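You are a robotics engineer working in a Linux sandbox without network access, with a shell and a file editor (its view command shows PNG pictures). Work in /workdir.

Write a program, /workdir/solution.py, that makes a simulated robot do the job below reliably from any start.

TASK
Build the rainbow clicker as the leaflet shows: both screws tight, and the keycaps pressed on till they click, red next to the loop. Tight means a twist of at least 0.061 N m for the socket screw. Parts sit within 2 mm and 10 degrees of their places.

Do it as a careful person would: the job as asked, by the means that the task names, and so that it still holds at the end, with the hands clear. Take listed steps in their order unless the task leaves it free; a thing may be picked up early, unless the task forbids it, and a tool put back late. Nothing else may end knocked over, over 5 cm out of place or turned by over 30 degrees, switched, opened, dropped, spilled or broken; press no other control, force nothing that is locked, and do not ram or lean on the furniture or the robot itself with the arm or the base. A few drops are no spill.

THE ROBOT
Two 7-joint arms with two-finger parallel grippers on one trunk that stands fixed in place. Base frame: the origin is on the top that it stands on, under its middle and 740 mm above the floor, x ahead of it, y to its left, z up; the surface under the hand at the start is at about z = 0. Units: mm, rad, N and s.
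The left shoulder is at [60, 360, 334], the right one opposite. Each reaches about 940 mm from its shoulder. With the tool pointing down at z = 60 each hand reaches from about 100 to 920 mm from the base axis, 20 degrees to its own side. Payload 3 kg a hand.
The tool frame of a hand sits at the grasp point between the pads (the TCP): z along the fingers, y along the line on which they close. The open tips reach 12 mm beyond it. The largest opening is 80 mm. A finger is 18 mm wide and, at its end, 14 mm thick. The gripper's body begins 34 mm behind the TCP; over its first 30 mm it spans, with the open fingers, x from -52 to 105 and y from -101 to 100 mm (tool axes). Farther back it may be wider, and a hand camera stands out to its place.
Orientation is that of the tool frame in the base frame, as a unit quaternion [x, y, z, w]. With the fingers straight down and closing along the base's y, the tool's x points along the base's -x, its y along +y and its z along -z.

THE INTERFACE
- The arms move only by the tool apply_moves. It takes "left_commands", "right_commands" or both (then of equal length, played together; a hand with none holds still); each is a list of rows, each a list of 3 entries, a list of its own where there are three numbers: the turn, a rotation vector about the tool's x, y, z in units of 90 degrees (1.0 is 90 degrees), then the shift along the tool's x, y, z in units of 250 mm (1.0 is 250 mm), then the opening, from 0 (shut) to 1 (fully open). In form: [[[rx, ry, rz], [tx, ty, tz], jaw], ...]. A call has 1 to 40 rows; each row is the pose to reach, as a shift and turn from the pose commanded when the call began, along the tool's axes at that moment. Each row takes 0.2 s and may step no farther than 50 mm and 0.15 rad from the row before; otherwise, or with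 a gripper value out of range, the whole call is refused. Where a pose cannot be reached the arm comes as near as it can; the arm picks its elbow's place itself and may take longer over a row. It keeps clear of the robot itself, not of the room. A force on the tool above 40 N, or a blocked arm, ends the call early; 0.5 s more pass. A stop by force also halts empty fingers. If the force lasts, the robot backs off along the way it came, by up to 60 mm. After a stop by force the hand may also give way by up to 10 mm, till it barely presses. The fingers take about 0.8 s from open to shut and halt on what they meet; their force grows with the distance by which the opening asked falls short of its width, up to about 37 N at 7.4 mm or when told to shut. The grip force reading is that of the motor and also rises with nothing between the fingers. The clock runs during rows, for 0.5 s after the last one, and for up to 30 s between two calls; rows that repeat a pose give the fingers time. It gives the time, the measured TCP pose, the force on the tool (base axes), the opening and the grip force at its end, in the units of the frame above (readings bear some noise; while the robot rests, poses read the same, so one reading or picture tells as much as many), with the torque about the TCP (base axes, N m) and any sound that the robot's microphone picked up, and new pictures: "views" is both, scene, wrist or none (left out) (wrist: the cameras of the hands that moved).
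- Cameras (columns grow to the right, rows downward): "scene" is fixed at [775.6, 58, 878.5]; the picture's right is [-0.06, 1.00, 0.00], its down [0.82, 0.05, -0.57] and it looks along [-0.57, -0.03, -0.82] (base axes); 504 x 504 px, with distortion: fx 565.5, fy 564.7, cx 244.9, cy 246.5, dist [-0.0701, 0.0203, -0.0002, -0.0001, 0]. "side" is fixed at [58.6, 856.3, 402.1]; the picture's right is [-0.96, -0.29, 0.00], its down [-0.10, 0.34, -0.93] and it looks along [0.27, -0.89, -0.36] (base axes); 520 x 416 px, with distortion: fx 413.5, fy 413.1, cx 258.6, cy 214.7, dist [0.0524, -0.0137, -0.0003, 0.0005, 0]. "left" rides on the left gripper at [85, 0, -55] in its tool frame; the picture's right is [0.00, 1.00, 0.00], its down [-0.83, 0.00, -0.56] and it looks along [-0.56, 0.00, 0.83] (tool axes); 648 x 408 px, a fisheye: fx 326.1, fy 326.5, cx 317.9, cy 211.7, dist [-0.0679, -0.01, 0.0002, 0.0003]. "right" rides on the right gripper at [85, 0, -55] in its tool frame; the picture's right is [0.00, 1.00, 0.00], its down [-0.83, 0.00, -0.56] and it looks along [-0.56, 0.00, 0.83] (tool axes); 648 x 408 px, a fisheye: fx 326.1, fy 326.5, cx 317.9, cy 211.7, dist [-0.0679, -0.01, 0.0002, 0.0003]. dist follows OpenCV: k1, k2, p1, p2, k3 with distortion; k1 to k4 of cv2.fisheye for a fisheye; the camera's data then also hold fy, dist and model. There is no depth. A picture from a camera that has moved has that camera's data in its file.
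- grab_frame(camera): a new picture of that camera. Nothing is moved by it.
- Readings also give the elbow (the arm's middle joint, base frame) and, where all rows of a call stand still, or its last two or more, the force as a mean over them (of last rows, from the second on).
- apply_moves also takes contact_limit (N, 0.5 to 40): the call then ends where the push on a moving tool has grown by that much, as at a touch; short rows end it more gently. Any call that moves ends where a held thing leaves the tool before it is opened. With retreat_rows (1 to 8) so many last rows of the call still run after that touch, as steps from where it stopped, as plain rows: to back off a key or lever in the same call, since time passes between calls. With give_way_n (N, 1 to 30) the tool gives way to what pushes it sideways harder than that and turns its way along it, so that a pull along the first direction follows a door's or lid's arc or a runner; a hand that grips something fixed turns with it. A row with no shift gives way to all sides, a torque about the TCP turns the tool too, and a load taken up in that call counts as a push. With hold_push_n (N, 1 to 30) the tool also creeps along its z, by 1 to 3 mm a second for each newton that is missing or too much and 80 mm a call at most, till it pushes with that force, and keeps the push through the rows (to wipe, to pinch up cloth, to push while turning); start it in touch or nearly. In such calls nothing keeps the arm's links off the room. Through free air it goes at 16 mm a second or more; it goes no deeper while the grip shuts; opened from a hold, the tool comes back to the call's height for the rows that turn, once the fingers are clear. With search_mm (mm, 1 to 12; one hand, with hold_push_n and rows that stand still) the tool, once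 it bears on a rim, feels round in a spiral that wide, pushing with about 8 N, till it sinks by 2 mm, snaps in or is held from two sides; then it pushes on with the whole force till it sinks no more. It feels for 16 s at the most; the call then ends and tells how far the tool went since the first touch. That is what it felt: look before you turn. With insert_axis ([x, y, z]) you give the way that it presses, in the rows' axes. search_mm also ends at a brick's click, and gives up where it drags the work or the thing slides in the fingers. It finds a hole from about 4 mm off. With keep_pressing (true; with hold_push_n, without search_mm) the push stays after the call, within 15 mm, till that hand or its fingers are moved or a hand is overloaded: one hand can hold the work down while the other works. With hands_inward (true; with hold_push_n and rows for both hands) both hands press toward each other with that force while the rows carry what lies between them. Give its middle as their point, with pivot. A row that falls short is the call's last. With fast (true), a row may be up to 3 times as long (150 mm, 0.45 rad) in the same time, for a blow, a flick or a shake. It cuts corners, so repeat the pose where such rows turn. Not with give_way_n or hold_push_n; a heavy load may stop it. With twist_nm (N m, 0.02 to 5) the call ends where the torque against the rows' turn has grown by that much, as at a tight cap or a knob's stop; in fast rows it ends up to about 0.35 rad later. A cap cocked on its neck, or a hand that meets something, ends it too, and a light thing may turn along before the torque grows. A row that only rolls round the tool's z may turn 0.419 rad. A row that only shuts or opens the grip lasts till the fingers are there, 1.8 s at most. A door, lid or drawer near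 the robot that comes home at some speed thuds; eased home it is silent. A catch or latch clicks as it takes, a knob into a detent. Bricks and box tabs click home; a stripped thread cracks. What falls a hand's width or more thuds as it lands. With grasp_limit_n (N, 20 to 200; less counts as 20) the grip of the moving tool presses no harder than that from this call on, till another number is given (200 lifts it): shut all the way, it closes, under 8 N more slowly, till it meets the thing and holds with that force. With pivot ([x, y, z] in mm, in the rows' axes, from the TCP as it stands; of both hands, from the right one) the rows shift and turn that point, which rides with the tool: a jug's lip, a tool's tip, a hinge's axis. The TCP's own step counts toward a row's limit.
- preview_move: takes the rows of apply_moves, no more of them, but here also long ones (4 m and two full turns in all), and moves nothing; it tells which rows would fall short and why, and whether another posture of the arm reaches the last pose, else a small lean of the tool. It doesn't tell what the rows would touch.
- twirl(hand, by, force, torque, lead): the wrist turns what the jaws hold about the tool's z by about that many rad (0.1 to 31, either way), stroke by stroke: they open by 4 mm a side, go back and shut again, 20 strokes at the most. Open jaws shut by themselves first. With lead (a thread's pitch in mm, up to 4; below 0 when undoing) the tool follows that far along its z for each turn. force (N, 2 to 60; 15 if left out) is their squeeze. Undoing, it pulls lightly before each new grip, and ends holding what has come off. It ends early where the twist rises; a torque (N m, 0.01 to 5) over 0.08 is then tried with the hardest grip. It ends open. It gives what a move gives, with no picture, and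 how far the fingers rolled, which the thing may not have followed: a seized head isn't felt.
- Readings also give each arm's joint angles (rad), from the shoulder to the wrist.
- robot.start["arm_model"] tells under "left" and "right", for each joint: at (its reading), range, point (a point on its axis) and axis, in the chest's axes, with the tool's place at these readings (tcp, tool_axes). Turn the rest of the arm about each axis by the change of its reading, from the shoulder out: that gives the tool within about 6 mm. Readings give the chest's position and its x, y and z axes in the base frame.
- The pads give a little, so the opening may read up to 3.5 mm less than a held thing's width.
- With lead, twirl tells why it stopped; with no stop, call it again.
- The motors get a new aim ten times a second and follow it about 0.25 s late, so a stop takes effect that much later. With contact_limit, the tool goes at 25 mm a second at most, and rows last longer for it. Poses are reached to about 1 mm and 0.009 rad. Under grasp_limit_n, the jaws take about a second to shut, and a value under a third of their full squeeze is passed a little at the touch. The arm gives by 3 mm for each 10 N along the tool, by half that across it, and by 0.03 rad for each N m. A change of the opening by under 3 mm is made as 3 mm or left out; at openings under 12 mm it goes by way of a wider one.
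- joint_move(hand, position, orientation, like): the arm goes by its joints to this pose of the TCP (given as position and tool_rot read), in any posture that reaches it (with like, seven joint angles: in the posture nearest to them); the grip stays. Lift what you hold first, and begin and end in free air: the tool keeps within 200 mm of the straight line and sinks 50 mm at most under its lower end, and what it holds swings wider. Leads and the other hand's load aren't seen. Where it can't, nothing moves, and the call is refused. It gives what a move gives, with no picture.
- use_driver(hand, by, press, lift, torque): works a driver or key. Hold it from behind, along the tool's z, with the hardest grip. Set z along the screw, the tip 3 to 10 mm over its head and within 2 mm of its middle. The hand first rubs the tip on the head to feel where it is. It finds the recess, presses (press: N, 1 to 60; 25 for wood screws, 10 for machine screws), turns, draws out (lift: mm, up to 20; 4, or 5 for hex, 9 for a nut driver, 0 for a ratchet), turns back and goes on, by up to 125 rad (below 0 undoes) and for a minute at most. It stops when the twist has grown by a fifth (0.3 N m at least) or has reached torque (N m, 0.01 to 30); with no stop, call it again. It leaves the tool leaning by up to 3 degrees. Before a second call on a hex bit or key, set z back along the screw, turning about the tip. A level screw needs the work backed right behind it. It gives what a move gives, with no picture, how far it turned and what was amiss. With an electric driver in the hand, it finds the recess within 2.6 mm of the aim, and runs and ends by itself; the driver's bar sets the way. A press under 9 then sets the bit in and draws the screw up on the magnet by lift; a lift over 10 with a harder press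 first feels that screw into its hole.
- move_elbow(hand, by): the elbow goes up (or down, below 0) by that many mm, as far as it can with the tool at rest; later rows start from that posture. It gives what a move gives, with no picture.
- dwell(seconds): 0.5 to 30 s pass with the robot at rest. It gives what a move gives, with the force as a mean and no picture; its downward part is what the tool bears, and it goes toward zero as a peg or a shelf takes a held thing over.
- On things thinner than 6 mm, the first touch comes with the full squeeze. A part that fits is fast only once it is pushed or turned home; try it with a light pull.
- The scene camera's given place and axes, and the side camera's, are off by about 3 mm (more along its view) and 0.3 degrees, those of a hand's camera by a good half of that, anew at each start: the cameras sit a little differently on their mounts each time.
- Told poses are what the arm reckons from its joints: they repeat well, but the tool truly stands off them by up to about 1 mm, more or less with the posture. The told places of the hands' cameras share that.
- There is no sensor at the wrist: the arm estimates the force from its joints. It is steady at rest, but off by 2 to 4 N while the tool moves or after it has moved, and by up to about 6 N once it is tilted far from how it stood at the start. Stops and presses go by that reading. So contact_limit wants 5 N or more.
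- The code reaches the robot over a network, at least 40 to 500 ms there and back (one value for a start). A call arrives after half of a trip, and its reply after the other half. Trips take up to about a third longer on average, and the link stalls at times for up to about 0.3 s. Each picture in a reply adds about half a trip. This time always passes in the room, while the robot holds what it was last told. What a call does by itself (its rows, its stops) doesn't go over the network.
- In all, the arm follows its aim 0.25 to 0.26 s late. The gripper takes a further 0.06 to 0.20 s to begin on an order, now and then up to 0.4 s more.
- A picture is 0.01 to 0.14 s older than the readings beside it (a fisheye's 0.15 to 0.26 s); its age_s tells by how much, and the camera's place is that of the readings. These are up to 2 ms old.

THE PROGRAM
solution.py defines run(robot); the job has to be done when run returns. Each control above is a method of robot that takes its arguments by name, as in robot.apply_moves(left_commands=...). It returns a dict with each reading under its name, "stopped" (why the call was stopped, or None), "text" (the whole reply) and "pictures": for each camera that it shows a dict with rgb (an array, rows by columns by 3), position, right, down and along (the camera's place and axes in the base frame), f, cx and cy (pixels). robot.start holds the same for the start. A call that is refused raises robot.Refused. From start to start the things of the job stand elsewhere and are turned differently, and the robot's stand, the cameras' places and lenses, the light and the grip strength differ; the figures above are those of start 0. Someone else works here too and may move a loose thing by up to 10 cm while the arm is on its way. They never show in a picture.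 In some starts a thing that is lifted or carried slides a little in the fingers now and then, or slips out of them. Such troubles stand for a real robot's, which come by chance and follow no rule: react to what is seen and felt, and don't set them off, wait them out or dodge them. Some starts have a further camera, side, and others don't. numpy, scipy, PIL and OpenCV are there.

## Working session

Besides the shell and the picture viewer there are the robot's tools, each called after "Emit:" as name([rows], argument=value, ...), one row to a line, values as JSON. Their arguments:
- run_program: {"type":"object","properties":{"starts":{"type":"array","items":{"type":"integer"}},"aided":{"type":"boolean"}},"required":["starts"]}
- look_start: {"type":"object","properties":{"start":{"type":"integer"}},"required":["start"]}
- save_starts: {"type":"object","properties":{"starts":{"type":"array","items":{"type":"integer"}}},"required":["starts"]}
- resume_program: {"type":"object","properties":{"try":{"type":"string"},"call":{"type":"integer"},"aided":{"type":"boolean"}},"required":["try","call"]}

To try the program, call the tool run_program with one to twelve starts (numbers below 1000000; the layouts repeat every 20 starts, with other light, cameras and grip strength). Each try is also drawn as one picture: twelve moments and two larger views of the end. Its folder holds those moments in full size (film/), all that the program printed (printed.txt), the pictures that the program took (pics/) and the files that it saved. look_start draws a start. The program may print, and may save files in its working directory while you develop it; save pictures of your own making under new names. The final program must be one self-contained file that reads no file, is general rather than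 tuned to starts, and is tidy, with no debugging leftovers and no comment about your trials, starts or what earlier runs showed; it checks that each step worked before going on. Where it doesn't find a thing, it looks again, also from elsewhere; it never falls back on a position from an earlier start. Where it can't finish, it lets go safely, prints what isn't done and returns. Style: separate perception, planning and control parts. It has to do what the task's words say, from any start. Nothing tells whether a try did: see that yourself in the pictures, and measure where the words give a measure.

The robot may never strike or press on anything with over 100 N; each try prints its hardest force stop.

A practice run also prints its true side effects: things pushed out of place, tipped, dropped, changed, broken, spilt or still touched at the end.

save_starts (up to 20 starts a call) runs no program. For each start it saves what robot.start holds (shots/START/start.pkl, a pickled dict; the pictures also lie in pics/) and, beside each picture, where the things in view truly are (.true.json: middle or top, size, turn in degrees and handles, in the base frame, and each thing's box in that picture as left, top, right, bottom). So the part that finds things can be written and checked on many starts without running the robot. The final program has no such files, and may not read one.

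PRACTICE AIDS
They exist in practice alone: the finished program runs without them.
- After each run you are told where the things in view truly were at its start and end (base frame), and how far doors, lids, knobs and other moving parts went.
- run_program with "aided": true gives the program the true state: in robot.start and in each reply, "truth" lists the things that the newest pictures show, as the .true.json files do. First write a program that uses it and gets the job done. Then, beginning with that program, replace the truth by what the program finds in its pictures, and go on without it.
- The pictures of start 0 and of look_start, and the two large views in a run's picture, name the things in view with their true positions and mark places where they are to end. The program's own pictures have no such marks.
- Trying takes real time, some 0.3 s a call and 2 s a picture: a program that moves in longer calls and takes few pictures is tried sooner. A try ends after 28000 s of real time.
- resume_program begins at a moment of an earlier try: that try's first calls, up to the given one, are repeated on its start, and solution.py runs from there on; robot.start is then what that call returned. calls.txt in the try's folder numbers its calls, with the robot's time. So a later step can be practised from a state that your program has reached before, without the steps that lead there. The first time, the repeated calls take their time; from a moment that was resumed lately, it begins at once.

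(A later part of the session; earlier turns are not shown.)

```bash
cd /workdir && ls && wc -l src/*.py && md5sum solution.py && cat src/8_steps.py
```

```text
__pycache__
build.sh
dev
dump.py
pics
runs
shots
solution.py
src
start0
   161 src/0_geometry.py
   357 src/1_perception.py
   149 src/2_scene.py
   380 src/3_parts.py
   500 src/4_planning.py
   312 src/5_handling.py
   318 src/6_control.py
   195 src/7_job.py
   579 src/8_steps.py
  2951 total
427a7a8a6aed11681cfdac70b8ae6eea  solution.py
# ======================================================================================
# The job: taking parts and putting them down
# ======================================================================================

# Where to try, in this order, round a place at which something does not go in.
PROBES = np.vstack([np.zeros(3), ring(1, 0, 4)[[0, 2, 1, 3]], ring(2, 0, 2), square(2, 0)])


class Handler(Scout):
    """Takes parts, measures how they sit in the fingers, and puts them down."""

    def __init__(self, robot):
        super().__init__(robot)
        self.fees = {kind: {(hand, kind.holds[0]): 0 for hand in HANDS} for kind in [*STOCK, DRIVER]}

    @property
    def loaded(self):
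        """The arm that holds a part, if any."""
        return next((arm for arm in self.arms.values() if arm.load), None)

    def holds(self, kind):
        return self.loaded is not None and self.loaded.load.kind is kind

    def fetch(self, kind, tasks):
        """Takes a part in the hold that its tasks need, laying it down on the way if it lies badly."""
        fees = self.fees[kind] = self.handling.fees(kind, tasks)
        arm = self.loaded
        if arm:
            fee = self.handling.least_cost(tasks(arm.hand, arm.load))
            if arm.load.chances > 0 and fee < min(fees.values(), default=np.inf) + 50:
                return arm
            self.put_down(arm)
        if not fees:
            raise NoWay(f"neither hand can bring the {kind.name} to its place")
        for _ in range(5):
            part = self.locate(kind)
            if self.seize(part) or (self.examine_neighbours(part) and self.seize(part)):
                part.chances = 2
                return self.loaded
            if part.ready and kind not in STOCK:
                raise NoWay(f"found no way to take the {kind.name}")
            self.shift(part)
        raise Setback(f"cannot get the {kind.name} to lie well")

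    def seize(self, part):
        """Takes a part in its final hold, if it lies well for that."""
        grasps = self.handling.final_grasps(part, self.fees[part.kind]) if part.ready else []
        try:
            way = self.pilot.take(grasps, f"take the {part.kind.name}", 110 if part.kind in STOCK else np.inf)
        except NoWay:
            return False
        self.pick(part, *way)
        return True

    def shift(self, part):
        """Takes a part in any hold and puts it down where it lies better. If that is hard, makes room for it."""
        grasps, part.backing = self.handling.interim_grasps(part), 0.7 * part.backing
        others = {replace(option, cost=option.cost + 130): other for other in self.world.neighbours(part)
                  if other.measured for option in itertools.islice(self.handling.interim_grasps(other), 10)}
        for _ in range(4):
            try:
                option, arm = self.pilot.take([*itertools.islice(grasps, 30), *others], f"get at the {part.kind.name}")
            except NoWay:
                continue
            self.pick(others.get(option, part), option, arm)
            return self.put_down(arm)
        if self.world.floor(part.place) > self.world.table and norm(from_base(part.place)) < 102:
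            return self.shove_mat(part.place)
        self.drag_out(part)

    def drag_out(self, part):
        option, arm = self.pilot.take(self.handling.drags(part), f"get at the {part.kind.name}")
        _, start, end = option.poses
        self.handling.failures.append(start)
        arm.settle(start.shifted(UP * 2))
        arm.press(4)
        arm.nudge(end.p - start.p - 0.6 * UP, pace=2)
        arm.nudge(UP * 30)
        part.pose, part.flat = part.pose.shifted((end.p - start.p) / 2), False

    def shove_mat(self, place):
        """Pushes a place on the mat away from an arm's base, once the parts in the mat's way are laid aside."""
        if self.loaded:
            self.put_down(self.loaded)
        for _ in range(7):
            part = next((part for kind in STOCK for part in self.world.loose(kind)
                         if self.world.beyond_mat(part.place, 45) and (part.backing > 0.6 or not part.measured)), None)
            if part and self.examine(part):
                self.shift(part)
        option, arm = self.pilot.take(self.handling.shoves(place), "push the mat")
        _, start, end = option.poses
        arm.settle(start, tolerance=1)
        self.shaken = True
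        arm.nudge(end.p - start.p, pace=3, contact_limit=22)
        arm.nudge(0.2 * (start.p - end.p))
        arm.nudge(UP * 35)
        self.find_case_again()
        self.shaken, self.first_views = False, self.survey(stray=False)

    def find_case_again(self):
        views, shape = [], clicker_shape(self.world.parts, self.world.surface)
        for looks, span in ((KIT_LOOKS[:3], 45), (KIT_LOOKS[3:], 110)):
            views += self.kit_views(self.pilot.active or "left", looks)
            if case := views and ridden_up(views, shape, self.world.case, span):
                self.reseat(case)
                raise Setback("the case had ridden up on its cradle")
            if case := views and fit_case(views, shape, self.world.case, span):
                return self.world.move_case(case)
        if not self.world.loose(TOP_PLATE):  # which may have fallen on the case and hide it
            raise Lost("cannot find the case")

    def reseat(self, case):
        """Takes the case by its raised end and slides it off the end stop, so that it drops back into the cradle."""
        if self.loaded:
            self.put_down(self.loaded)
        uphill = case.R[:, 0] * np.sign(case.R[2, 0])
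        overlap = np.clip((case.p - self.world.kit.p) @ uphill, 6, 25)
        options = self.handling.touches(case.p + 82 * uphill - 6 * UP, HANDS, 56.0, quarters=(0, 2))
        option, arm = self.pilot.take(options, "reseat the case")
        arm.settle(option.poses[1], tolerance=1)
        arm.grip(0.0)
        arm.nudge(-overlap * uphill * [1, 1, 0], pace=3)
        arm.press(10)
        arm.grip(56.0)
        arm.nudge(UP * 40)

    def pick(self, part, option, arm):
        kind, (above, grasp) = part.kind, option.poses
        view = arm.look()
        seen, score = refit([view], kind, part.pose)
        if view.sees(part.place) and score < 0:
            self.handling.failures.append(grasp)
            raise Setback(f"the {kind.name} is no longer where it was")
        if part.ready and grasp.R[2, 2] < -0.97 and kind not in (SCREW, DRIVER) and score > kind.convincing / 2:
            above, grasp, part.pose = (seen @ part.pose.inverse @ pose for pose in (above, grasp, part.pose))
        arm.move(above)
        arm.settle(grasp)
        if part.ready and arm.pose.p[2] > grasp.p[2] + 2.5:
            raise Bump(f"the fingers do not get down to the {kind.name}")
        if kind is SCREW and part.flat:
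            arm.press(2.5)
            part.pose = part.pose.shifted(UP * np.clip(arm.lowest - self.world.floor(part.place), -1.5, 1.5))
            arm.nudge(0.5 * UP)
        arm.grip(0.0)
        part.backing, part.measured, part.flat, part.chances = 2.0, False, False, 0
        if not 2.5 < arm.width < option.opening - 3:
            self.handling.failures.append(grasp)
            part.backing = self.trust(kind, part.place)
            self.dead_ends.append((kind, part.place))
            for neighbour in self.world.neighbours(part):
                neighbour.measured = False
            raise Setback(f"missed the {kind.name}")
        arm.load, part.held = part, squeezed(kind, arm.pose.inverse @ part.pose)
        arm.move(above, reach=10)
        if kind is DRIVER:  # its tip has to clear the holder however far it slides in the fingers
            arm.nudge(UP * 30, pace=10)

    def put_down(self, arm):
        """Frees a hand: the screwdriver goes back in its holder, the plate on its rest, the others on a free spot."""
        part = arm.load
        if part.kind is DRIVER:
            with suppress(NoWay, BadHold):
                return self.stow(arm)
        if part.kind is TOP_PLATE:
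            options = self.handling.homings(arm.hand, part)
        else:
            options = self.handling.releases(arm.hand, part, round(arm.width), self.fees[part.kind])
        option, _ = self.pilot.take(options, f"lay the {part.kind.name} down")
        arm.settle(option.poses[1].shifted(3 * UP), tolerance=1.5)
        arm.press(4)
        self.handling.failures.append(option.poses[1])
        self.let_go(arm)
        if part.kind in STOCK:
            self.wipe_off(arm, part)

    def wipe_off(self, arm, part):
        """Feels whether a part that was let go clings to a pad, and if so pushes it off on a screw stand."""
        for _ in range(3):
            arm.grip(0.0)
            if arm.width < 2.5:
                return
            options = [option for stand in self.world.kit(SCREW_STANDS + UP * 13)
                       for option in self.handling.touches(stand, [arm.hand], arm.width + 10)]
            option, _ = self.pilot.take(options, f"wipe the {part.kind.name} off")
            arm.settle(option.poses[1], tolerance=1)
            arm.press(11)
            part.pose, part.measured = part.kind.posed(arm.pose.p, np.eye(3)), False
            arm.nudge(UP * 35)

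    def stow(self, arm):
        """Stands the screwdriver in its holder."""
        driver, holder = arm.load, self.world.holder
        option, _ = self.pilot.take(self.handling.homings(arm.hand, driver), "reach the holder")
        view = arm.look()
        self.measure_hold(driver, [view])
        seen = align([view], HOLDER, sweep([view], HOLDER, holder, 9), LEVEL)
        if edge_share([view], HOLDER, seen) > 0.55 and agreement([view], HOLDER, seen)[0] > 0.1:
            holder = seen
        home = Pose(holder.p, option.poses[1].R @ driver.held.R)
        self.feel_in(arm, home.shifted(UP * 10) @ driver.held.inverse, depth=HOLDER_HEIGHT - 6, spread=1.5)
        arm.press(12)
        self.let_go(arm, rise=50)
        driver.pose, driver.flat = home, True

    def let_go(self, arm, rise=28.0):
        part, arm.load = arm.load, None
        part.pose, part.held = arm.pose @ part.held, None
        arm.grip(max(arm.width + 9, 16))
        arm.nudge(UP * rise)
        part.clicked, arm.clicked = arm.clicked and part.kind in CAPS, False
        return part

    def measure_hold(self, part, views):
        """Measures a held part in the last of some views, and rules it out of them all."""
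        kind, pose = part.kind, fit_hold(views[-1], part.kind, part.held)
        if pose is None:
            raise BadHold(f"the {kind.name} has slid in the fingers")
        part.held = views[-1].tool.inverse @ pose
        for view in views:
            view.cover(kind.boxes(view.tool @ part.held, 0.5))

    def feel_in(self, arm, tool, depth, spread):
        """Lowers the held part by `depth` into its seat, trying a little aside where it meets the rim."""
        mouth = tool.p[2] + depth
        for offset in spread * PROBES:
            arm.settle(tool.shifted(tool.levelled().R @ offset + UP * (depth + 1.5)))
            for level in sorted({mouth - min(depth, 3), tool.p[2]}, reverse=True):
                arm.press(arm.pose.p[2] - level + 1)
                if arm.pose.p[2] > level + 1.4:
                    break
            else:
                return
            arm.nudge(UP * (mouth + 2 - arm.pose.p[2]))
        self.handling.failures.append(tool)
        raise Setback(f"the {arm.load.kind.name} does not go in")

    def recover(self, setback):
        """Gets the hands off the table after a setback, and takes note of what they have lost or run into."""
        arm, bumped = self.loaded, isinstance(setback, Bump) and self.loop_side is not None
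        if bumped or isinstance(setback, NoWay) and self.pilot:
            self.handling.failures += self.pilot.latest[:2]
        if arm:
            arm.grip(0.0)
        if arm and arm.width < 2:
            part = self.let_go(arm, rise=15)
            part.pose = part.kind.standing(part.pose, self.world.floor(part.place))
            self.shaken |= part.kind is DRIVER
            return
        self.shaken |= bumped
        if arm:
            arm.nudge(UP * 15)
            if isinstance(setback, NoWay) and arm.load.chances > 0:
                self.handling.handicaps[arm.hand] += 100
            elif isinstance(setback, NoWay):
                with suppress(Setback):
                    self.pilot.retreat()
            arm.load.chances -= 2 if isinstance(setback, (BadHold, NoWay)) else 1
            return
        for arm in self.arms.values():
            if arm.pose.p[2] < 150:
                if arm.opening == 0:
                    arm.grip(max(arm.width + 8, 14))
                arm.nudge(UP * 30)
        if isinstance(setback, NoWay) and self.pilot:
            with suppress(Setback):
                self.pilot.park()


# ======================================================================================
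# The job: the steps of the leaflet
# ======================================================================================

# Heights above the top of the case.
SWITCH_SEAT, CAP_SEAT = -5.0, 11.0
LOOSE_SCREW, TIGHT_SCREW = -0.3, -4.5
SOCKET_DEPTH = 3.5
DRIVEN_TIP = TIGHT_SCREW + 16.8 - SOCKET_DEPTH
# The least twist that the arm can tell from its own friction, well above what makes a screw tight (N m).
FIRM_TWIST = 0.25


class Job(Handler):
    """Builds the clicker step by step, checking each step."""

    def measure_case(self, views):
        case = fit_case(views, clicker_shape(self.world.parts, self.world.surface), self.world.case)
        if case is None or apart(case, self.world.case) > 3:
            self.shaken = True
            raise Setback("the case is not where it was")
        self.world.move_case(case)

    def aim(self, arm, tasks, asides=(0,)):
        """Brings the held part over its task and measures both there; gives the tool's poses for the task."""
        part, hold = arm.load, arm.load.held
        option, _ = self.pilot.take(tasks(arm.hand, part), f"bring the {part.kind.name} to its place")
        seats = [self.world.case.inverse @ pose @ part.held for pose in option.poses[1:]]
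        views = []
        for aside in asides:
            if aside:
                arm.move(option.poses[0] @ Pose([0, aside, 0]))
            views.append(arm.look())
        self.measure_hold(part, views)
        if norm(part.held.p - hold.p) > 20:
            raise BadHold(f"the {part.kind.name} has swung in the fingers")
        self.measure_case(views)
        return [self.world.case @ seat @ part.held.inverse for seat in seats]

    def sits(self, views, kind, seat):
        """Whether the views show a part of this kind in a seat."""
        pose = self.world.case @ seat
        if kind is SCREW:
            return find_head(views, self.world.case, seat) is not None
        if kind is TOP_PLATE:
            seen, score = refit(views, kind, pose)
        else:
            shape = Shape(standing_out(kind, BASE, self.world.surface - seat.p[2]), pitch=kind.shape.pitch)
            seen = align(views, shape, pose, LEVEL)
            score = agreement(views, shape, seen)[0]
        if kind is SWITCH and not stem_shows(views, seen):
            return False
        return score > 0.7 * kind.convincing and norm(seen.p - pose.p) < 2

    def confirm(self, part, seat, views):
        """Checks by its click or by eye, from up to four sides, that a part sits in a seat, and takes note of it."""
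        while not (part.clicked or views and self.sits(views[-1:], part.kind, seat)):
            if len(views) == 4:
                return False
            views.append(self.view(self.handling.looks(part.place, views, [part]), f"the {part.kind.name}"))
        part.seat, part.pose = seat, self.world.case @ seat
        self.note(part.kind, [])
        return True

    def build_in(self, insert, seat, kind):
        """Puts a part in a seat. A small one that was lost over the seat may sit in it already."""
        for part in self.world.loose(kind) if kind in STOCK else ():
            over = not part.measured and norm((part.pose.p - self.world.case(seat.p))[:2]) < 8
            if over and self.confirm(part, seat, []):
                return
        arm = insert(kind, seat)
        if not self.confirm(self.let_go(arm), seat, [arm.look()]):
            raise Setback(f"the {kind.name} does not sit in its place")

    def make_way(self):
        """Slides the mat a little away from the robot if an arm's base leaves no room to turn a screw."""
        for x in SCREW_HOLES:
            for _ in range(5):
                fees = self.handling.fees(DRIVER, partial(self.handling.strokes, [x, 0, DRIVEN_TIP]))
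                place = self.world.case([x, 0, 0])
                if min(fees.values(), default=np.inf) < 110 or not any(self.handling.shoves(place)):
                    break
                try:
                    self.shove_mat(place)
                except NoWay as setback:
                    self.recover(setback)

    def insert_switch(self, kind, seat):
        tasks = partial(self.handling.placings, seat, 28)
        arm = self.fetch(kind, tasks)
        self.feel_in(arm, *self.aim(arm, tasks), depth=5, spread=1.2)
        return arm

    def insert_plate(self, kind, seat):
        tasks = partial(self.handling.placings, seat, 26, fuss=45)
        arm = self.fetch(kind, tasks)
        tool, = self.aim(arm, tasks, (-45, 45))
        arm.move(tool.shifted(UP * 20))
        self.feel_in(arm, tool, depth=5, spread=1.2)
        return arm

    def insert_screw(self, kind, seat):
        """Sets a screw's tip in its hole in the plate, through which it drops when let go."""
        tasks = partial(self.handling.placings, raised(seat, PLATE_SEAT), 12)
        arm = self.fetch(kind, tasks)
        tool, = self.aim(arm, tasks, (10,))
        arm.move(tool.shifted(UP * 12))
        self.feel_in(arm, tool.shifted(-UP * 3), depth=3, spread=0.7)
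        return arm

    def insert_cap(self, kind, seat):
        """Sets a keycap on its stem, feeling for that if the cap stands high, and presses it down."""
        tasks = partial(self.handling.placings, seat, 24)
        arm = self.fetch(kind, tasks)
        tool, = self.aim(arm, tasks)
        arm.settle(tool.shifted(UP * 5))
        arm.press(5.5)
        if arm.pose.p[2] > tool.p[2] + 1.6 and not arm.clicked:
            arm.feel_round()
        arm.press_till_click()
        return arm

    def straighten(self, screw, lean):
        """Pinches the head of a screw that is caught aslant in its hole, so that it drops in."""
        options = [replace(option, cost=option.cost - 60 * abs(option.poses[0].R[:, 1] @ unit(lean)))
                   for option in self.handling.touches(screw.pose(UP * 12.5), HANDS, 22.0, np.arange(0, 4, 0.5))]
        option, arm = self.pilot.take(options, "straighten the screw")
        arm.settle(option.poses[1])
        arm.grip(0.0)
        arm.grip(18.0)
        arm.nudge(UP * 25)

    def fit_screw(self, x):
        """Sets a screw in its hole, unless one is there, and sees to it that it stands straight."""
        seat = Pose([x, 0, LOOSE_SCREW])
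        if not self.world.seated(SCREW, x):
            self.build_in(self.insert_screw, seat, SCREW)
        screw, = self.world.seated(SCREW, x)
        for pinches in range(6):
            views = []
            for _ in range(2):
                views.append(self.view(self.handling.looks(screw.place, views, [screw]), "the screw"))
            self.measure_case(views)
            head = find_head(views, self.world.case, seat)
            if head is None or shank_shows(views, self.world.case, head):
                break
            lean = (head.p - self.world.case(seat.p)) * [1, 1, 0]
            if norm(lean) < 2.2:
                screw.measured = True
                return
            if pinches < 5:
                self.straighten(screw, lean)
        screw.seat, screw.measured = None, head is not None
        raise Setback("the screw does not stand in its hole")

    def measure_tip(self, arm, tool, spot):
        """Sets the driver's tip down on a spot of the plate to feel its height, then measures it there by eye."""
        driver = arm.load
        arm.settle(tool.shifted(spot + UP * 9 - tool(driver.held.p)), tolerance=2)
        for _ in range(3):
            height = arm.pose.p[2]
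            arm.press(6.5)
            if height - arm.pose.p[2] < 5:
                break
        tip = along_sight(arm.pose(driver.held.p), arm.pose(CAMERA_PLACE), spot[2])
        driver.held = swung(driver.held, arm.pose.inverse(tip))
        arm.nudge(UP * 3.5)
        view = arm.look()
        driver.held = swung(driver.held, view.tool.inverse(fit_tip(view, view.tool @ driver.held)))
        view.cover(DRIVER.boxes(view.tool @ driver.held, 0.5))
        arm.nudge(UP * 13)
        self.measure_case([view])

    def stroke(self, arm, start, angle):
        """Sets the driver in, turns it and comes back. Gives the tip's height and whether the screw stood firm."""
        tip = arm.load.held.p
        arm.settle(start, tolerance=0.4)
        arm.nudge(-UP * 7, pace=2.5)
        if start.p[2] - arm.pose.p[2] > 6.6:
            raise Setback("the key misses the screw")
        firm = (arm.spin(tip, strides(0, angle, 0.28), twist_nm=FIRM_TWIST)
                and arm.spin(tip, strides(0, 0.5, 0.1), twist_nm=FIRM_TWIST))
        height = self.world.case.inverse(arm.pose(tip))[2]
        # A key that is wedged in its socket lifts the work with it; a wiggle lets that drop.
        back = [0, 0] + firm * [-0.06, -0.12, -0.18, -0.09, 0, 0.06, 0.12, 0]
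        back += list(strides(0, -arm.turned_from(start), 0.42))
        arm.spin(tip, back, rises=np.minimum(3.5 * np.arange(1, len(back) + 1), 7))
        return height, firm

    def tighten(self, x):
        """Turns a screw till it is down and has stood firm against two strokes."""
        tasks = partial(self.handling.strokes, [x, 0, DRIVEN_TIP])
        if self.loaded and self.loaded.load.chances <= 0:
            self.put_down(self.loaded)
        if not any(part.measured for part in self.world.seated(SCREW, x)) and not self.holds(DRIVER):
            self.fit_screw(x)
        screw, = self.world.seated(SCREW, x)
        arm = self.fetch(DRIVER, tasks)
        screw.measured = False
        poses = self.aim(arm, tasks)
        sixths, socket = len(poses) - 1, self.world.case.inverse @ poses[0] @ arm.load.held
        self.measure_tip(arm, poses[0], self.world.case([x - 13 * np.sign(x), 0, PLATE_SEAT]))
        tool = self.world.case @ socket @ arm.load.held.inverse
        arm.move(tool.shifted(UP * 14))
        lowest, firm, misses, swivel = [DRIVEN_TIP + LOOSE_SCREW - TIGHT_SCREW], 0, 0, self.pilot.swivel
        while firm < 2:
            self.pilot.mind_elbow(swivel + 20)
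            start = tool.shifted(0.8 * PROBES[misses % 5] + UP * (lowest[-1] + 5 - DRIVEN_TIP))
            height, stood = self.stroke(arm, start, stroke_angle(sixths))
            misses += height > lowest[-1] + 1.5
            lowest.append(np.clip(height, DRIVEN_TIP, lowest[-1]))
            firm += stood and height < DRIVEN_TIP + 2.5
            if firm < 2 and len(lowest) > 28 // sixths and lowest[-28 // sixths] - lowest[-1] < 0.3:
                self.handling.failures.append(tool)
                raise Setback("the screw does not turn")
        screw.seat = Pose([x, 0, TIGHT_SCREW])
        arm.load.chances = 2
        arm.nudge(UP * 20)

    def return_driver(self):
        if self.loaded:
            self.put_down(self.loaded)
        for _ in range(3):
            driver = self.locate(DRIVER)
            if driver.ready:
                return
            self.shift(driver)
        raise Setback("the screwdriver does not stay in its holder")

    def fit_cap(self, kind):
        """Presses a keycap on; if it has not clicked while it was held, once more with the fingertips."""
        if not self.world.seated(kind):
            self.build_in(self.insert_cap, Pose([-self.loop_side * POCKETS[CAPS.index(kind)], 0, CAP_SEAT]), kind)
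        cap, = self.world.seated(kind)
        if not cap.clicked:
            top = cap.pose(2 * kind.middle)
            option, arm = self.pilot.take(self.handling.touches(top, HANDS, 4.0), f"press the {kind.name}")
            arm.settle(option.poses[1].shifted(UP * 4), tolerance=1)
            arm.press(4)
            arm.press_till_click()
            arm.nudge(UP * 25)
            cap.clicked, arm.clicked = arm.clicked, False
        if not cap.clicked:
            cap.seat, cap.measured, cap.flat = None, True, True
            raise Setback(f"the {kind.name} does not click")

    def steps(self):
        yield "finding the kit", self.learn_table
        yield "making room for the screwdriver", self.make_way
        for number, x in enumerate(POCKETS, 1):
            yield f"switch {number}", partial(self.build_in, self.insert_switch, Pose([x, 0, SWITCH_SEAT]), SWITCH)
        yield "the top plate", partial(self.build_in, self.insert_plate, Pose(UP * PLATE_SEAT), TOP_PLATE)
        for number, x in enumerate(SCREW_HOLES, 1):
            yield f"screw {number}", partial(self.fit_screw, x)
        for number, x in enumerate(SCREW_HOLES, 1):
            yield f"tightening screw {number}", partial(self.tighten, x)
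        yield "putting the screwdriver back", self.return_driver
        for kind in CAPS:
            yield f"the {kind.name}", partial(self.fit_cap, kind)
        yield "checking that the screwdriver still stands", self.return_driver

    def attempt(self, step, patience=14):
        """Does a step, trying anew after each setback as long as the patience lasts."""
        if self.handling:
            self.handling.handicaps = dict.fromkeys(HANDS, 0)
        while True:
            try:
                if self.shaken:
                    self.find_case_again()
                    self.shaken = False
                return step()
            except Setback as setback:
                self.recover(setback)
                patience -= setback.weight
                if patience <= 0:
                    raise

    def withdraw(self):
        """Puts down whatever is still held and takes the hands clear."""
        if self.loaded:
            self.put_down(self.loaded)
        if self.pilot:
            self.pilot.park()

    def abandon(self):
        """Lowers whatever is still held till it touches something, and lets go of it there."""
        arm = self.loaded
        if arm:
            lowest = min(arm.lowest, (arm.pose @ arm.load.held)(arm.load.kind.corners)[:, 2].min())
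            arm.nudge(UP * (self.world.table - lowest), pace=15, contact_limit=7)
            self.let_go(arm, rise=80)

    def build(self):
        steps = list(self.steps())
        try:
            while steps:
                self.attempt(steps[0][1])
                steps.pop(0)
            print("The clicker is built.")
        except Setback as setback:
            print(f"Gave up: {setback}. Not done: {', '.join(name for name, _ in steps)}.")
        try:
            self.shaken = False
            self.attempt(self.withdraw, patience=6)
        except Setback as setback:
            print(f"The hands are not parked: {setback}.")
            self.abandon()


def run(robot):
    Job(robot).build()
```

```bash
cd /workdir && cat src/7_job.py && cat dev/hooks.py
```

```text
# ======================================================================================
# The job: finding things
# ======================================================================================

# Camera places (for the left hand) and tilts from which the whole table is seen.
SURVEY = [(400, 400, 380, 34), (270, 300, 370, 42), (270, 150, 370, 48), (400, 110, 380, 32)]
# The hand's yaws and tilts for seeing the case from all round.
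KIT_LOOKS = np.array([(0, 0), (-80, 10), (0, 40), (90, 0), (170, 10)]) * DEG
# How much more than convincing the fit of a dull part has to be as long as there are other places to look.
CAUTION = 0.07


class Scout:
    """Takes the cameras round the table and keeps the model of the room up to date."""

    def __init__(self, robot):
        self.arms = {hand: Arm(robot, hand) for hand in HANDS}
        chest = Pose(robot.start["chest position"], turn(turn_vector(np.transpose(robot.start["chest axes"]))))
        self.chains = {hand: Chain(robot.start["arm_model"][hand], chest) for hand in HANDS}
        self.world = self.handling = self.pilot = self.loop_side = None
        self.first_views, self.dead_ends, self.surveys = [], [], 0
        self.shaken = False  # whether the mat may have slid

    def survey_poses(self, hand, stray=False):
        """The poses of a survey. Stray ones look from somewhat elsewhere each time."""
        aside = stray * leaning(2.4 * self.surveys)[:, 0]
        for x, y, z, tilt in SURVEY:
            axes = tool_axes(0.3 * aside[1], tilt * DEG)
            yield Pose([x, y * SIDE[hand], z] + 30 * aside - axes @ CAMERA_PLACE, axes)

    def first_survey(self):
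        for arm in self.arms.values():
            above = raised(arm.pose, 345)
            arm.follow([between(arm.pose, above), between(above, parking(arm.hand))])
        self.first_views = []
        for hand in ("left", "right"):
            for pose in self.survey_poses(hand, self.surveys > 0):
                self.arms[hand].move(pose)
                self.first_views.append(self.arms[hand].look())
            if hand == "left":
                self.arms[hand].move(parking(hand))
        self.surveys += 1
        return list(self.first_views)

    def survey(self, stray):
        views = []
        for hand in sorted(HANDS, key=lambda hand: hand != self.pilot.active):
            for pose in self.survey_poses(hand, stray):
                with suppress(NoWay):
                    views.append(self.view([Option(0, hand, [pose], 80.0)], "the table"))
        self.surveys += 1
        return views

    def view(self, options, what):
        _, arm = self.pilot.take(options, f"see {what}")
        view = arm.look()
        if arm.load:
            view.cover(arm.load.kind.boxes(view.tool @ arm.load.held, 2))
        return view

    def kit_views(self, hand, looks):
        views = []
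        for yaw, tilt in looks:
            with suppress(NoWay):
                views.append(self.view(self.handling.overviews(hand, -SIDE[hand] * yaw, tilt), "the kit"))
        return views

    def fit_kit(self, views, plate, case, height_slack):
        """Measures the kit and the cameras; gives the kit's frame and the top plate's pose."""
        (plate, case), mounts = calibrate(views, [PLATE, case_shape()], [plate, case], height_slack)
        kit = Pose([*case.p[:2], (case.p[2] - CASE_HEIGHT + plate.p[2] - PLATE_REST[2]) / 2], leaning(case.yaw))
        for hand, arm in self.arms.items():
            own = [view for view in views if view.hand == hand]
            arm.mount, arm.gains = mounts[hand], arm.gains * white_balance(own, kit)
            for view in own:
                arm.corrected(view)
        return kit, Pose([*plate.p[:2], kit.p[2] + PLATE_REST[2]], plate.R)

    def furnish(self, world, plate, views, active):
        """Takes up a new model of the room, with the parts that the views show."""
        world.parts = [Part(TOP_PLATE, plate, measured=True, flat=True)]
        planner = Planner(self.chains, world)
        self.world, self.handling, self.pilot = world, Handling(planner), Pilot(self.arms, planner, active)
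        for kind in STOCK:
            self.note(kind, sightings(views, kind, world))

    def feel_case(self, hand):
        """How much higher than it looks a hand feels the top of the case to be."""
        option, arm = self.pilot.take(self.handling.touches(self.world.case.p, [hand], 12.0), "touch the case")
        arm.settle(option.poses[1].shifted(UP * 3), tolerance=1)
        arm.press(6)
        error = arm.lowest - self.world.case.p[2]
        arm.nudge(UP * 25)
        return error

    def learn_table(self):
        views = self.first_survey()
        plate = spot_plate(views, 18)
        if plate is None:
            raise Setback("cannot find the kit")
        plate = search(views, PLATE, [plate], lattice(*[np.arange(-4, 5)] * 2, np.arange(-8, 9, 2)))[0]
        kit, plate = self.fit_kit(views, plate, plate @ Pose(UP * CASE_HEIGHT - PLATE_REST), 50)
        scenery = find_leaflet(views, kit), find_cloths(views, kit)
        self.furnish(World(kit, *scenery), plate, views, "right")
        for hand in ("right", "left"):
            views += self.kit_views(hand, KIT_LOOKS)
        kit, plate = self.fit_kit(views, plate, self.world.case, 50)
        self.world.move_kit(kit)
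        self.world.move_case(kit.shifted(UP * CASE_HEIGHT))
        errors = []
        for hand in ("left", "right"):
            with suppress(NoWay):
                errors.append(self.feel_case(hand))
        rise = UP * np.mean([error for error in errors if abs(error) < 2.8] or [0])
        kit, plate = self.fit_kit(views, plate.shifted(rise), self.world.case.shifted(rise), 0.02)
        self.furnish(World(kit, *scenery), plate, views, self.pilot.active)
        self.loop_side = loop_side(views, self.world.case)

    def trust(self, kind, place):
        """What is left of the trust in a place after the times that no such part was to be had there."""
        return 0.6 ** sum(other is kind and norm(place - at) < 20 for other, at in self.dead_ends)

    def note(self, kind, seen):
        """Takes the likeliest of the sightings and of the known loose parts of a kind as its parts."""
        parts = self.world.loose(kind)
        for place, backing in seen:
            if all(norm((place - part.place)[:2]) > 14 for part in parts):
                parts.append(Part(kind, kind.posed(place, np.eye(3)), backing * self.trust(kind, place)))
        others = [part for part in self.world.parts if part not in parts]
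        missing = STOCK.get(kind, 1) - sum(part.kind is kind for part in others)
        spare = 2 if missing and kind in (SWITCH, SCREW) else 0
        self.world.parts = others + sorted(parts, key=lambda part: -part.backing)[:missing + spare]

    def leads(self, kind):
        """Sightings to follow up in turn, each time with less caution: those noted, then those of fresh surveys."""
        yield [], CAUTION
        for stray, caution in ((False, CAUTION), (True, CAUTION / 2), (True, 0)):
            views = self.survey(stray)
            yield sightings(views, kind, self.world, tight=True, before=self.first_views), caution
            yield sightings(views, kind, self.world, tight=stray), caution

    def locate(self, kind):
        """Finds a loose part of a kind and measures how it lies. The screwdriver is first looked for in its holder."""
        for seen, caution in self.leads(kind):
            if kind is DRIVER and not any(part.flat for part in self.world.loose(kind)):
                self.world.parts.append(Part(kind, self.world.holder, 3.0, flat=True))
            for _ in range(3 if seen else 6):
                if seen:
                    self.note(kind, seen)
                part = max(self.world.loose(kind), key=lambda part: part.backing, default=None)
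                if part and self.examine(part, caution):
                    self.note(kind, [])
                    return part
        raise Lost(f"cannot find the {kind.name}")

    def examine(self, part, caution=CAUTION):
        """Looks at a part from close by. If it is not there, notes what is to be seen round about."""
        kind, place, views, near = part.kind, part.place, [], []
        enough = kind.convincing + (0 if kind in CAPS else caution)
        while len(views) < 4:
            views.append(self.view(self.handling.looks(place, views, [part]), f"the {kind.name}"))
            if len(views) < (2 if kind.faces else 3):
                continue
            (pose, score), flat = refit(views, kind, part.pose) if part.flat else (None, 0), True
            if score > enough:
                break
            seen = sightings(views[-2:], kind, self.world, place, 70, tight=True)
            near = [at for at, _ in seen if norm((at - place)[:2]) < 30] or near
            if near:
                pose, score, flat = fit_part(views, kind, min(near, key=lambda at: norm(at - place)), self.world)
            if score < kind.convincing / 2 or (flat and score > kind.convincing + 0.1):
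                break
        known = self.world.seated(kind) + [other for other in self.world.loose(kind) if other.measured]
        if score > enough and all(other is part or norm(pose(kind.middle) - other.place) > 6 for other in known):
            part.backing = part.backing if part.measured else max(part.backing, 1.0)
            part.pose, part.flat, part.measured = pose, flat, True
            self.world.make_room(part.place)
            return True
        self.dead_ends.append((kind, place))
        self.handling.failures += [view.tool for view in views]
        self.world.parts.remove(part)
        seen = sightings(views[-2:], kind, self.world, place, 140, tight=kind not in CAPS)
        self.note(kind, [(at, 0.8 * backing) for at, backing in seen if backing > 0.35])
        return False

    def examine_neighbours(self, part):
        """Measures the parts round a part that are known only roughly; tells whether there were any."""
        rough = [other for other in self.world.neighbours(part) if not other.measured]
        for other in rough:
            if other in self.world.parts:
                with suppress(NoWay):
                    self.examine(other)
        return bool(rough)


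# ---- practice hooks
import pickle, time, sys, traceback
np.set_printoptions(precision=2, suppress=True, linewidth=200)
_log = open('log.txt', 'w'); _S = dict(t=0., n=0, truth=None, t0=time.time(), job=None)
def log(*a): print(f"{_S['t']:6.1f}", *[round(float(x), 2) if isinstance(x, (float, np.floating)) else x for x in a], file=_log, flush=True)
def P(p): return f"{p.p.round(2)} y{p.yaw/DEG:.1f} t{p.tilt/DEG:.1f}" if p else None
def hook(cls, name):
    def deco(f):
        g = getattr(cls, name) if cls else globals()[name]
        w = lambda *a, **k: f(g, *a, **k)
        setattr(cls, name, w) if cls else globals().__setitem__(name, w)
    return deco
@hook(Arm, 'play')
def _(f, s, *a, **k):
    r = f(s, *a, **k); _S['t'] = s.reply['time_s']
    if (r and 'torque' not in r) or s.reply.get('heard'): log('   STOP' if r else '   HEARD', s.hand, r and r.split('hand): ')[-1].split('; the comm')[0], s.reply.get('heard'), s.reading('contact_force'), s.width)
    return r
@hook(Arm, 'look')
def _(f, s):
    if _S['t'] - _S.get('begun', 1e9) > 900: raise TimeoutError
    v = f(s); v.n = _S['n']; _S['n'] += 1; v.truth = _S['truth'] = s.reply.get('truth'); w = _S['job'].world
    pickle.dump(dict(pic=v.picture, hand=s.hand, p=s.pose.p, R=s.pose.R, width=s.width, mount=s.mount, gains=s.gains, truth=v.truth, t=_S['t'],
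                     kit=w and (w.kit.p, w.kit.R), case=w and (w.case.p, w.case.R), q=s.joints, held=s.load and (s.load.kind.name, s.load.held.p, s.load.held.R)), open(f'v{v.n:03d}.pkl', 'wb'))
    return v
@hook(Arm, 'can_pass')
def _(f, s, poses):
    g = s.robot.preview_move; box = []
    class Spy:
        Refused = s.robot.Refused
        def preview_move(_, **k):
            try: box.append(g(**k))
            except Exception as e: box.append(dict(text=repr(e))); raise
            return box[-1]
    real = s.robot; s.robot = Spy()
    try: r = f(s, poses)
    finally: s.robot = real
    if not r: log('   preview no', s.hand, P(poses[-1]), len(poses[::-(len(poses) // 20 + 1)]), box[-1]['text'].split('(', 1)[-1][:90].replace('\n', ' ').replace('the arm would meet the ', ''))
    return r
@hook(Pilot, 'assume')
def _(f, s, arm, q):
    q0 = arm.joints; r = f(s, arm, q); _S['t'] = arm.reply['time_s']
    if not r or np.abs(arm.joints - q).max() > 0.2: log('   POSTURE', arm.hand, r, q0, q, arm.joints)
    return r
@hook(Pilot, 'change_posture')
def _(f, s, o, q):
    t = _S['t']; r = f(s, o, q)
    if _S['t'] > t + 1: log('   change', r, f"{_S['t'] - t:.0f}s")
    return r
@hook(Pilot, 'take')
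def _(f, s, options, what, *x):
    t = time.process_time(); o, a = f(s, options, what, *x); t = time.process_time() - t
    if not what.startswith(('see the kit', 'park', 'see the table')) or t > 3: log('  take', what, o.hand, f'c{o.cost:.0f}', P(o.poses[-1]), a.joints.round(1), f'cpu{t:.1f}')
    return o, a
@hook(Scout, '__init__')
def _(f, s, robot): f(s, robot); _S['job'] = s
_old = Setback.__init__
def _new(s, *a): _old(s, *a); log('SETBACK', *a, f"v{_S['n']-1}")
Setback.__init__ = _new
def T(kind, place):
    nm = {'switch': 'key switch', 'screw': 'socket screw', 'screwdriver': 'hex screwdriver', 'top plate': 'top plate'}.get(kind.name, 'keycap')
    ts = [t for t in _S['truth'] or [] if t['name'] == nm]
    if not ts: return ''
    t = min(ts, key=lambda t: norm(place - t['centre'])); return f"TRUE {(t['centre'] - place).round(1)} y{t['yaw']} t{t['tilt']}"
def C(kind, pose): return pose(UP * (kind.corners[:, 2].max() + kind.corners[:, 2].min()) / 2)
@hook(None, 'fit_part')
def _(f, views, kind, place, world):
    r = f(views, kind, place, world); log('  fit', kind.name, [v.n for v in views], P(r[0]), f's{r[1]:.2f}', r[2], T(kind, C(kind, r[0]))); return r
@hook(Scout, 'learn_table')
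def _(f, s):
    f(s); log('kit', P(s.world.kit), ' '.join(f'{p.kind.name[:3]}{p.place[:2].round()}{p.backing:.2f}' for p in s.world.parts))
_last = {}
@hook(None, 'align')
def _(f, views, shape, pose, *a, **k):
    r = f(views, shape, pose, *a, **k); fr = sys._getframe(2).f_code.co_name
    fr = sys._getframe(3).f_code.co_name if fr == 'refit' else fr
    if fr not in ('fit_part', 'examine', '<listcomp>', 'fit_plate', 'fit_driver', 'fit_case', 'best_near', 'find_head'):
        kind = next((k for k in [SWITCH, SCREW, TOP_PLATE, DRIVER] + CAPS if k.shape is shape), None)
        log('   ', fr, f'v{views[-1].n}', 'd', ((r.p - pose.p) @ views[-1].tool.levelled().R), (pose.twist_to(r)[3:] / DEG).round(1), f'ag{agreement(views, shape, r)[0]:.2f} es{edge_share(views, shape, r):.2f}', T(kind, C(kind, r)) if kind else '')
        pickle.dump((views[-1].n, fr, shape.solids, shape.marks, shape.pitch, r.p, r.R), open('fits.pkl', 'ab'))
    return r
@hook(None, 'fit_driver')
def _(f, v, e):
    r = f(v, e); log('    fit_driver', f'v{v.n}', r and ((r.p - e.p) @ v.tool.levelled().R, (e.twist_to(r)[3:] / DEG).round(1), T(DRIVER, C(DRIVER, r)))); return r
@hook(Arm, 'press')
def _(f, s, depth):
    z = s.pose.p[2]; r = f(s, depth); log('    press', depth, 'went', z - s.pose.p[2], 'to', s.pose.p[2] - _S['job'].world.kit.p[2], s.reading('contact_force'), s.width); return r
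@hook(Arm, 'grip')
def _(f, s, o):
    f(s, o)
    if o == 0: log('    grip', s.width, s.reading('contact_force'), s.reading('finger_force'))
KINDS = {k.name: k for k in [SWITCH, SCREW, TOP_PLATE, DRIVER] + CAPS}
def enc(x):
    if isinstance(x, Kind): return ('K', x.name)
    if isinstance(x, (Pose, Box, Part, World)): return ('O', type(x).__name__, {k: enc(v) for k, v in vars(x).items()})
    return [enc(v) for v in x] if isinstance(x, list) else x
def dec(x):
    if isinstance(x, tuple) and x[0] == 'K': return KINDS[x[1]]
    if isinstance(x, tuple) and x[0] == 'O': o = object.__new__(globals()[x[1]]); vars(o).update({k: dec(v) for k, v in x[2].items()}); return o
    return [dec(v) for v in x] if isinstance(x, list) else x
@hook(Job, 'attempt')
def _(f, s, step, **k):
    n = _S['step'] = _S.get('step', -1) + (getattr(step, '__name__', '') != 'make_way'); arg = getattr(step, 'args', [''])[-1]
    _S['t'] = max(a.reply['time_s'] for a in s.arms.values())
    log('STEP', n, getattr(step, 'func', step).__name__, getattr(arg, 'name', arg), f"real {time.time() - _S['t0']:.0f}")
    if s.world: pickle.dump(dict(step=n, t=_S['t'], world=enc(s.world), loop=s.loop_side, active=s.pilot.active, arms={h: (a.mount, a.gains, a.opening, bool(a.load)) for h, a in s.arms.items()}), open(f's{n}.pkl', 'wb'))
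    _S['begun'] = _S['t']
    try: return f(s, step, **k)
    except Exception as e:
        log('GIVEUP', repr(e)); _S['begun'] = 1e9; _S['bad'] = _S.get('bad', 0) + 1; print('GIVEUP', n)
        if not isinstance(e, (Setback, TimeoutError)): log(traceback.format_exc())
        if _S['bad'] > 2: raise SystemExit
        for _ in range(3):
            with suppress(Setback):
                s.recover(None)
                if s.loaded: s.put_down(s.loaded)
                break
RESUME = None
@hook(Job, 'steps')
def _(f, s):
    steps = list(f(s))
    if RESUME:
        d = pickle.loads(RESUME[0]); s.world = dec(d['world']); s.loop_side = d['loop']; s.surveys = 1; _S['step'] = d['step'] - 1
        pl = Planner(s.chains, s.world); s.handling, s.pilot = Handling(pl), Pilot(s.arms, pl, d['active'])
        for h, (m, g, o, l) in d['arms'].items():
            a = s.arms[h]; a.mount, a.gains, a.opening = m, g, o; a.load = next(p for p in s.world.parts if p.held) if l else None
        steps = (steps[:1] + steps[2:])[d["step"]:RESUME[1]]
    return steps
@hook(None, 'run')
def _(f, robot):
    try: f(robot)
    except BaseException as e: log(traceback.format_exc()); print('CRASH', repr(e)[:150])
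@hook(Scout, 'feel_case')
def _(f, s, hand):
    r = f(s, hand); log('  felt', hand, r, 'case z', s.world.case.p[2]); return r
@hook(None, 'loop_side')
def _(f, views, case):
    log('  loop', [round(edge_share(views, LOOP, case @ Pose([111 * side, 0, 0])), 2) for side in (-1, 1)]); return f(views, case)
@hook(Arm, 'spin')
def _(f, s, tip, angles, **k):
    c = _S['job'].world.case; a = c.inverse(s.pose(tip)); F = s.reading('contact_force'); y = s.pose; t = s.reading('torque')[2]
    r = f(s, tip, angles, **k)
    if 'twist_nm' in k: log('    spin', a.round(1), F[2], '->', c.inverse(s.pose(tip)).round(1), s.reading('contact_force').round(), 'tw', t, s.reading('torque')[2], 'by', s.turned_from(y), 'STOP' * r)
    return r
@hook(Job, 'measure_tip')
def _(f, s, arm, *a):
    h = arm.load.held; f(s, arm, *a); log('    tip', h.p, '->', arm.load.held.p)
@hook(Arm, 'raise_elbow')
def _(f, s):
    q = s.joints; f(s); log('   elbow', q, s.joints)
@hook(Arm, 'press_till_click')
def _(f, s):
    f(s); log('    click', s.clicked, 'at', s.pose.p[2] - _S['job'].world.kit.p[2])
@hook(Arm, 'feel_round')
def _(f, s):
    p = s.pose.p; f(s); log('    feel_round', s.pose.p - p, s.reading('contact_force'))
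@hook(None, 'find_head')
def _(f, vs, c, seat):
    r = f(vs, c, seat); log('    screw_lean', [v.n for v in vs], r and (r.p - c(seat.p)), T(SCREW, c(seat.p + UP * 8.4))); return r
@hook(None, 'shank_shows')
def _(f, *a):
    r = f(*a); log('    shank_shows', r); return r
@hook(None, 'fit_case')
def _(f, views, shape, e, *a):
    r = f(views, shape, e, *a); log('    fit_case', f'v{views[-1].n}', r and (e.twist_to(r)[[0, 1, 5]] / [1, 1, DEG]), r and f'ag{agreement(views, shape, r)[0]:.2f} es{edge_share(views, shape, r):.2f}')
    if r: pickle.dump((views[-1].n, 'measure_case', shape.solids, shape.marks, shape.pitch, r.p, r.R), open('fits.pkl', 'ab'))
    return r
```

```bash
cd /workdir && ls runs/063_start318 && wc -l runs/063_start3{18,19,33}/calls.txt && ls runs/063_start318/pics | wc -l && ls runs/063_start318/pics | tail -5 && tail -5 runs/063_start318/calls.txt | cut -c1-250; df -h /workdir | tail -1
```

```text
calls.txt
film
film.png
pics
printed.txt
solution.py
  970 runs/063_start318/calls.txt
  391 runs/063_start319/calls.txt
 1219 runs/063_start333/calls.txt
 2580 total
348
989_right.png
992_right.json
992_right.png
996_right.json
996_right.png
966 1698.3 s apply_moves
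967 1699.3 s apply_moves
968 1702.0 s apply_moves
969 1702.3 s preview_move
970 1707.3 s apply_moves
/dev/vda        252G  6.4G   75G   8% /
```

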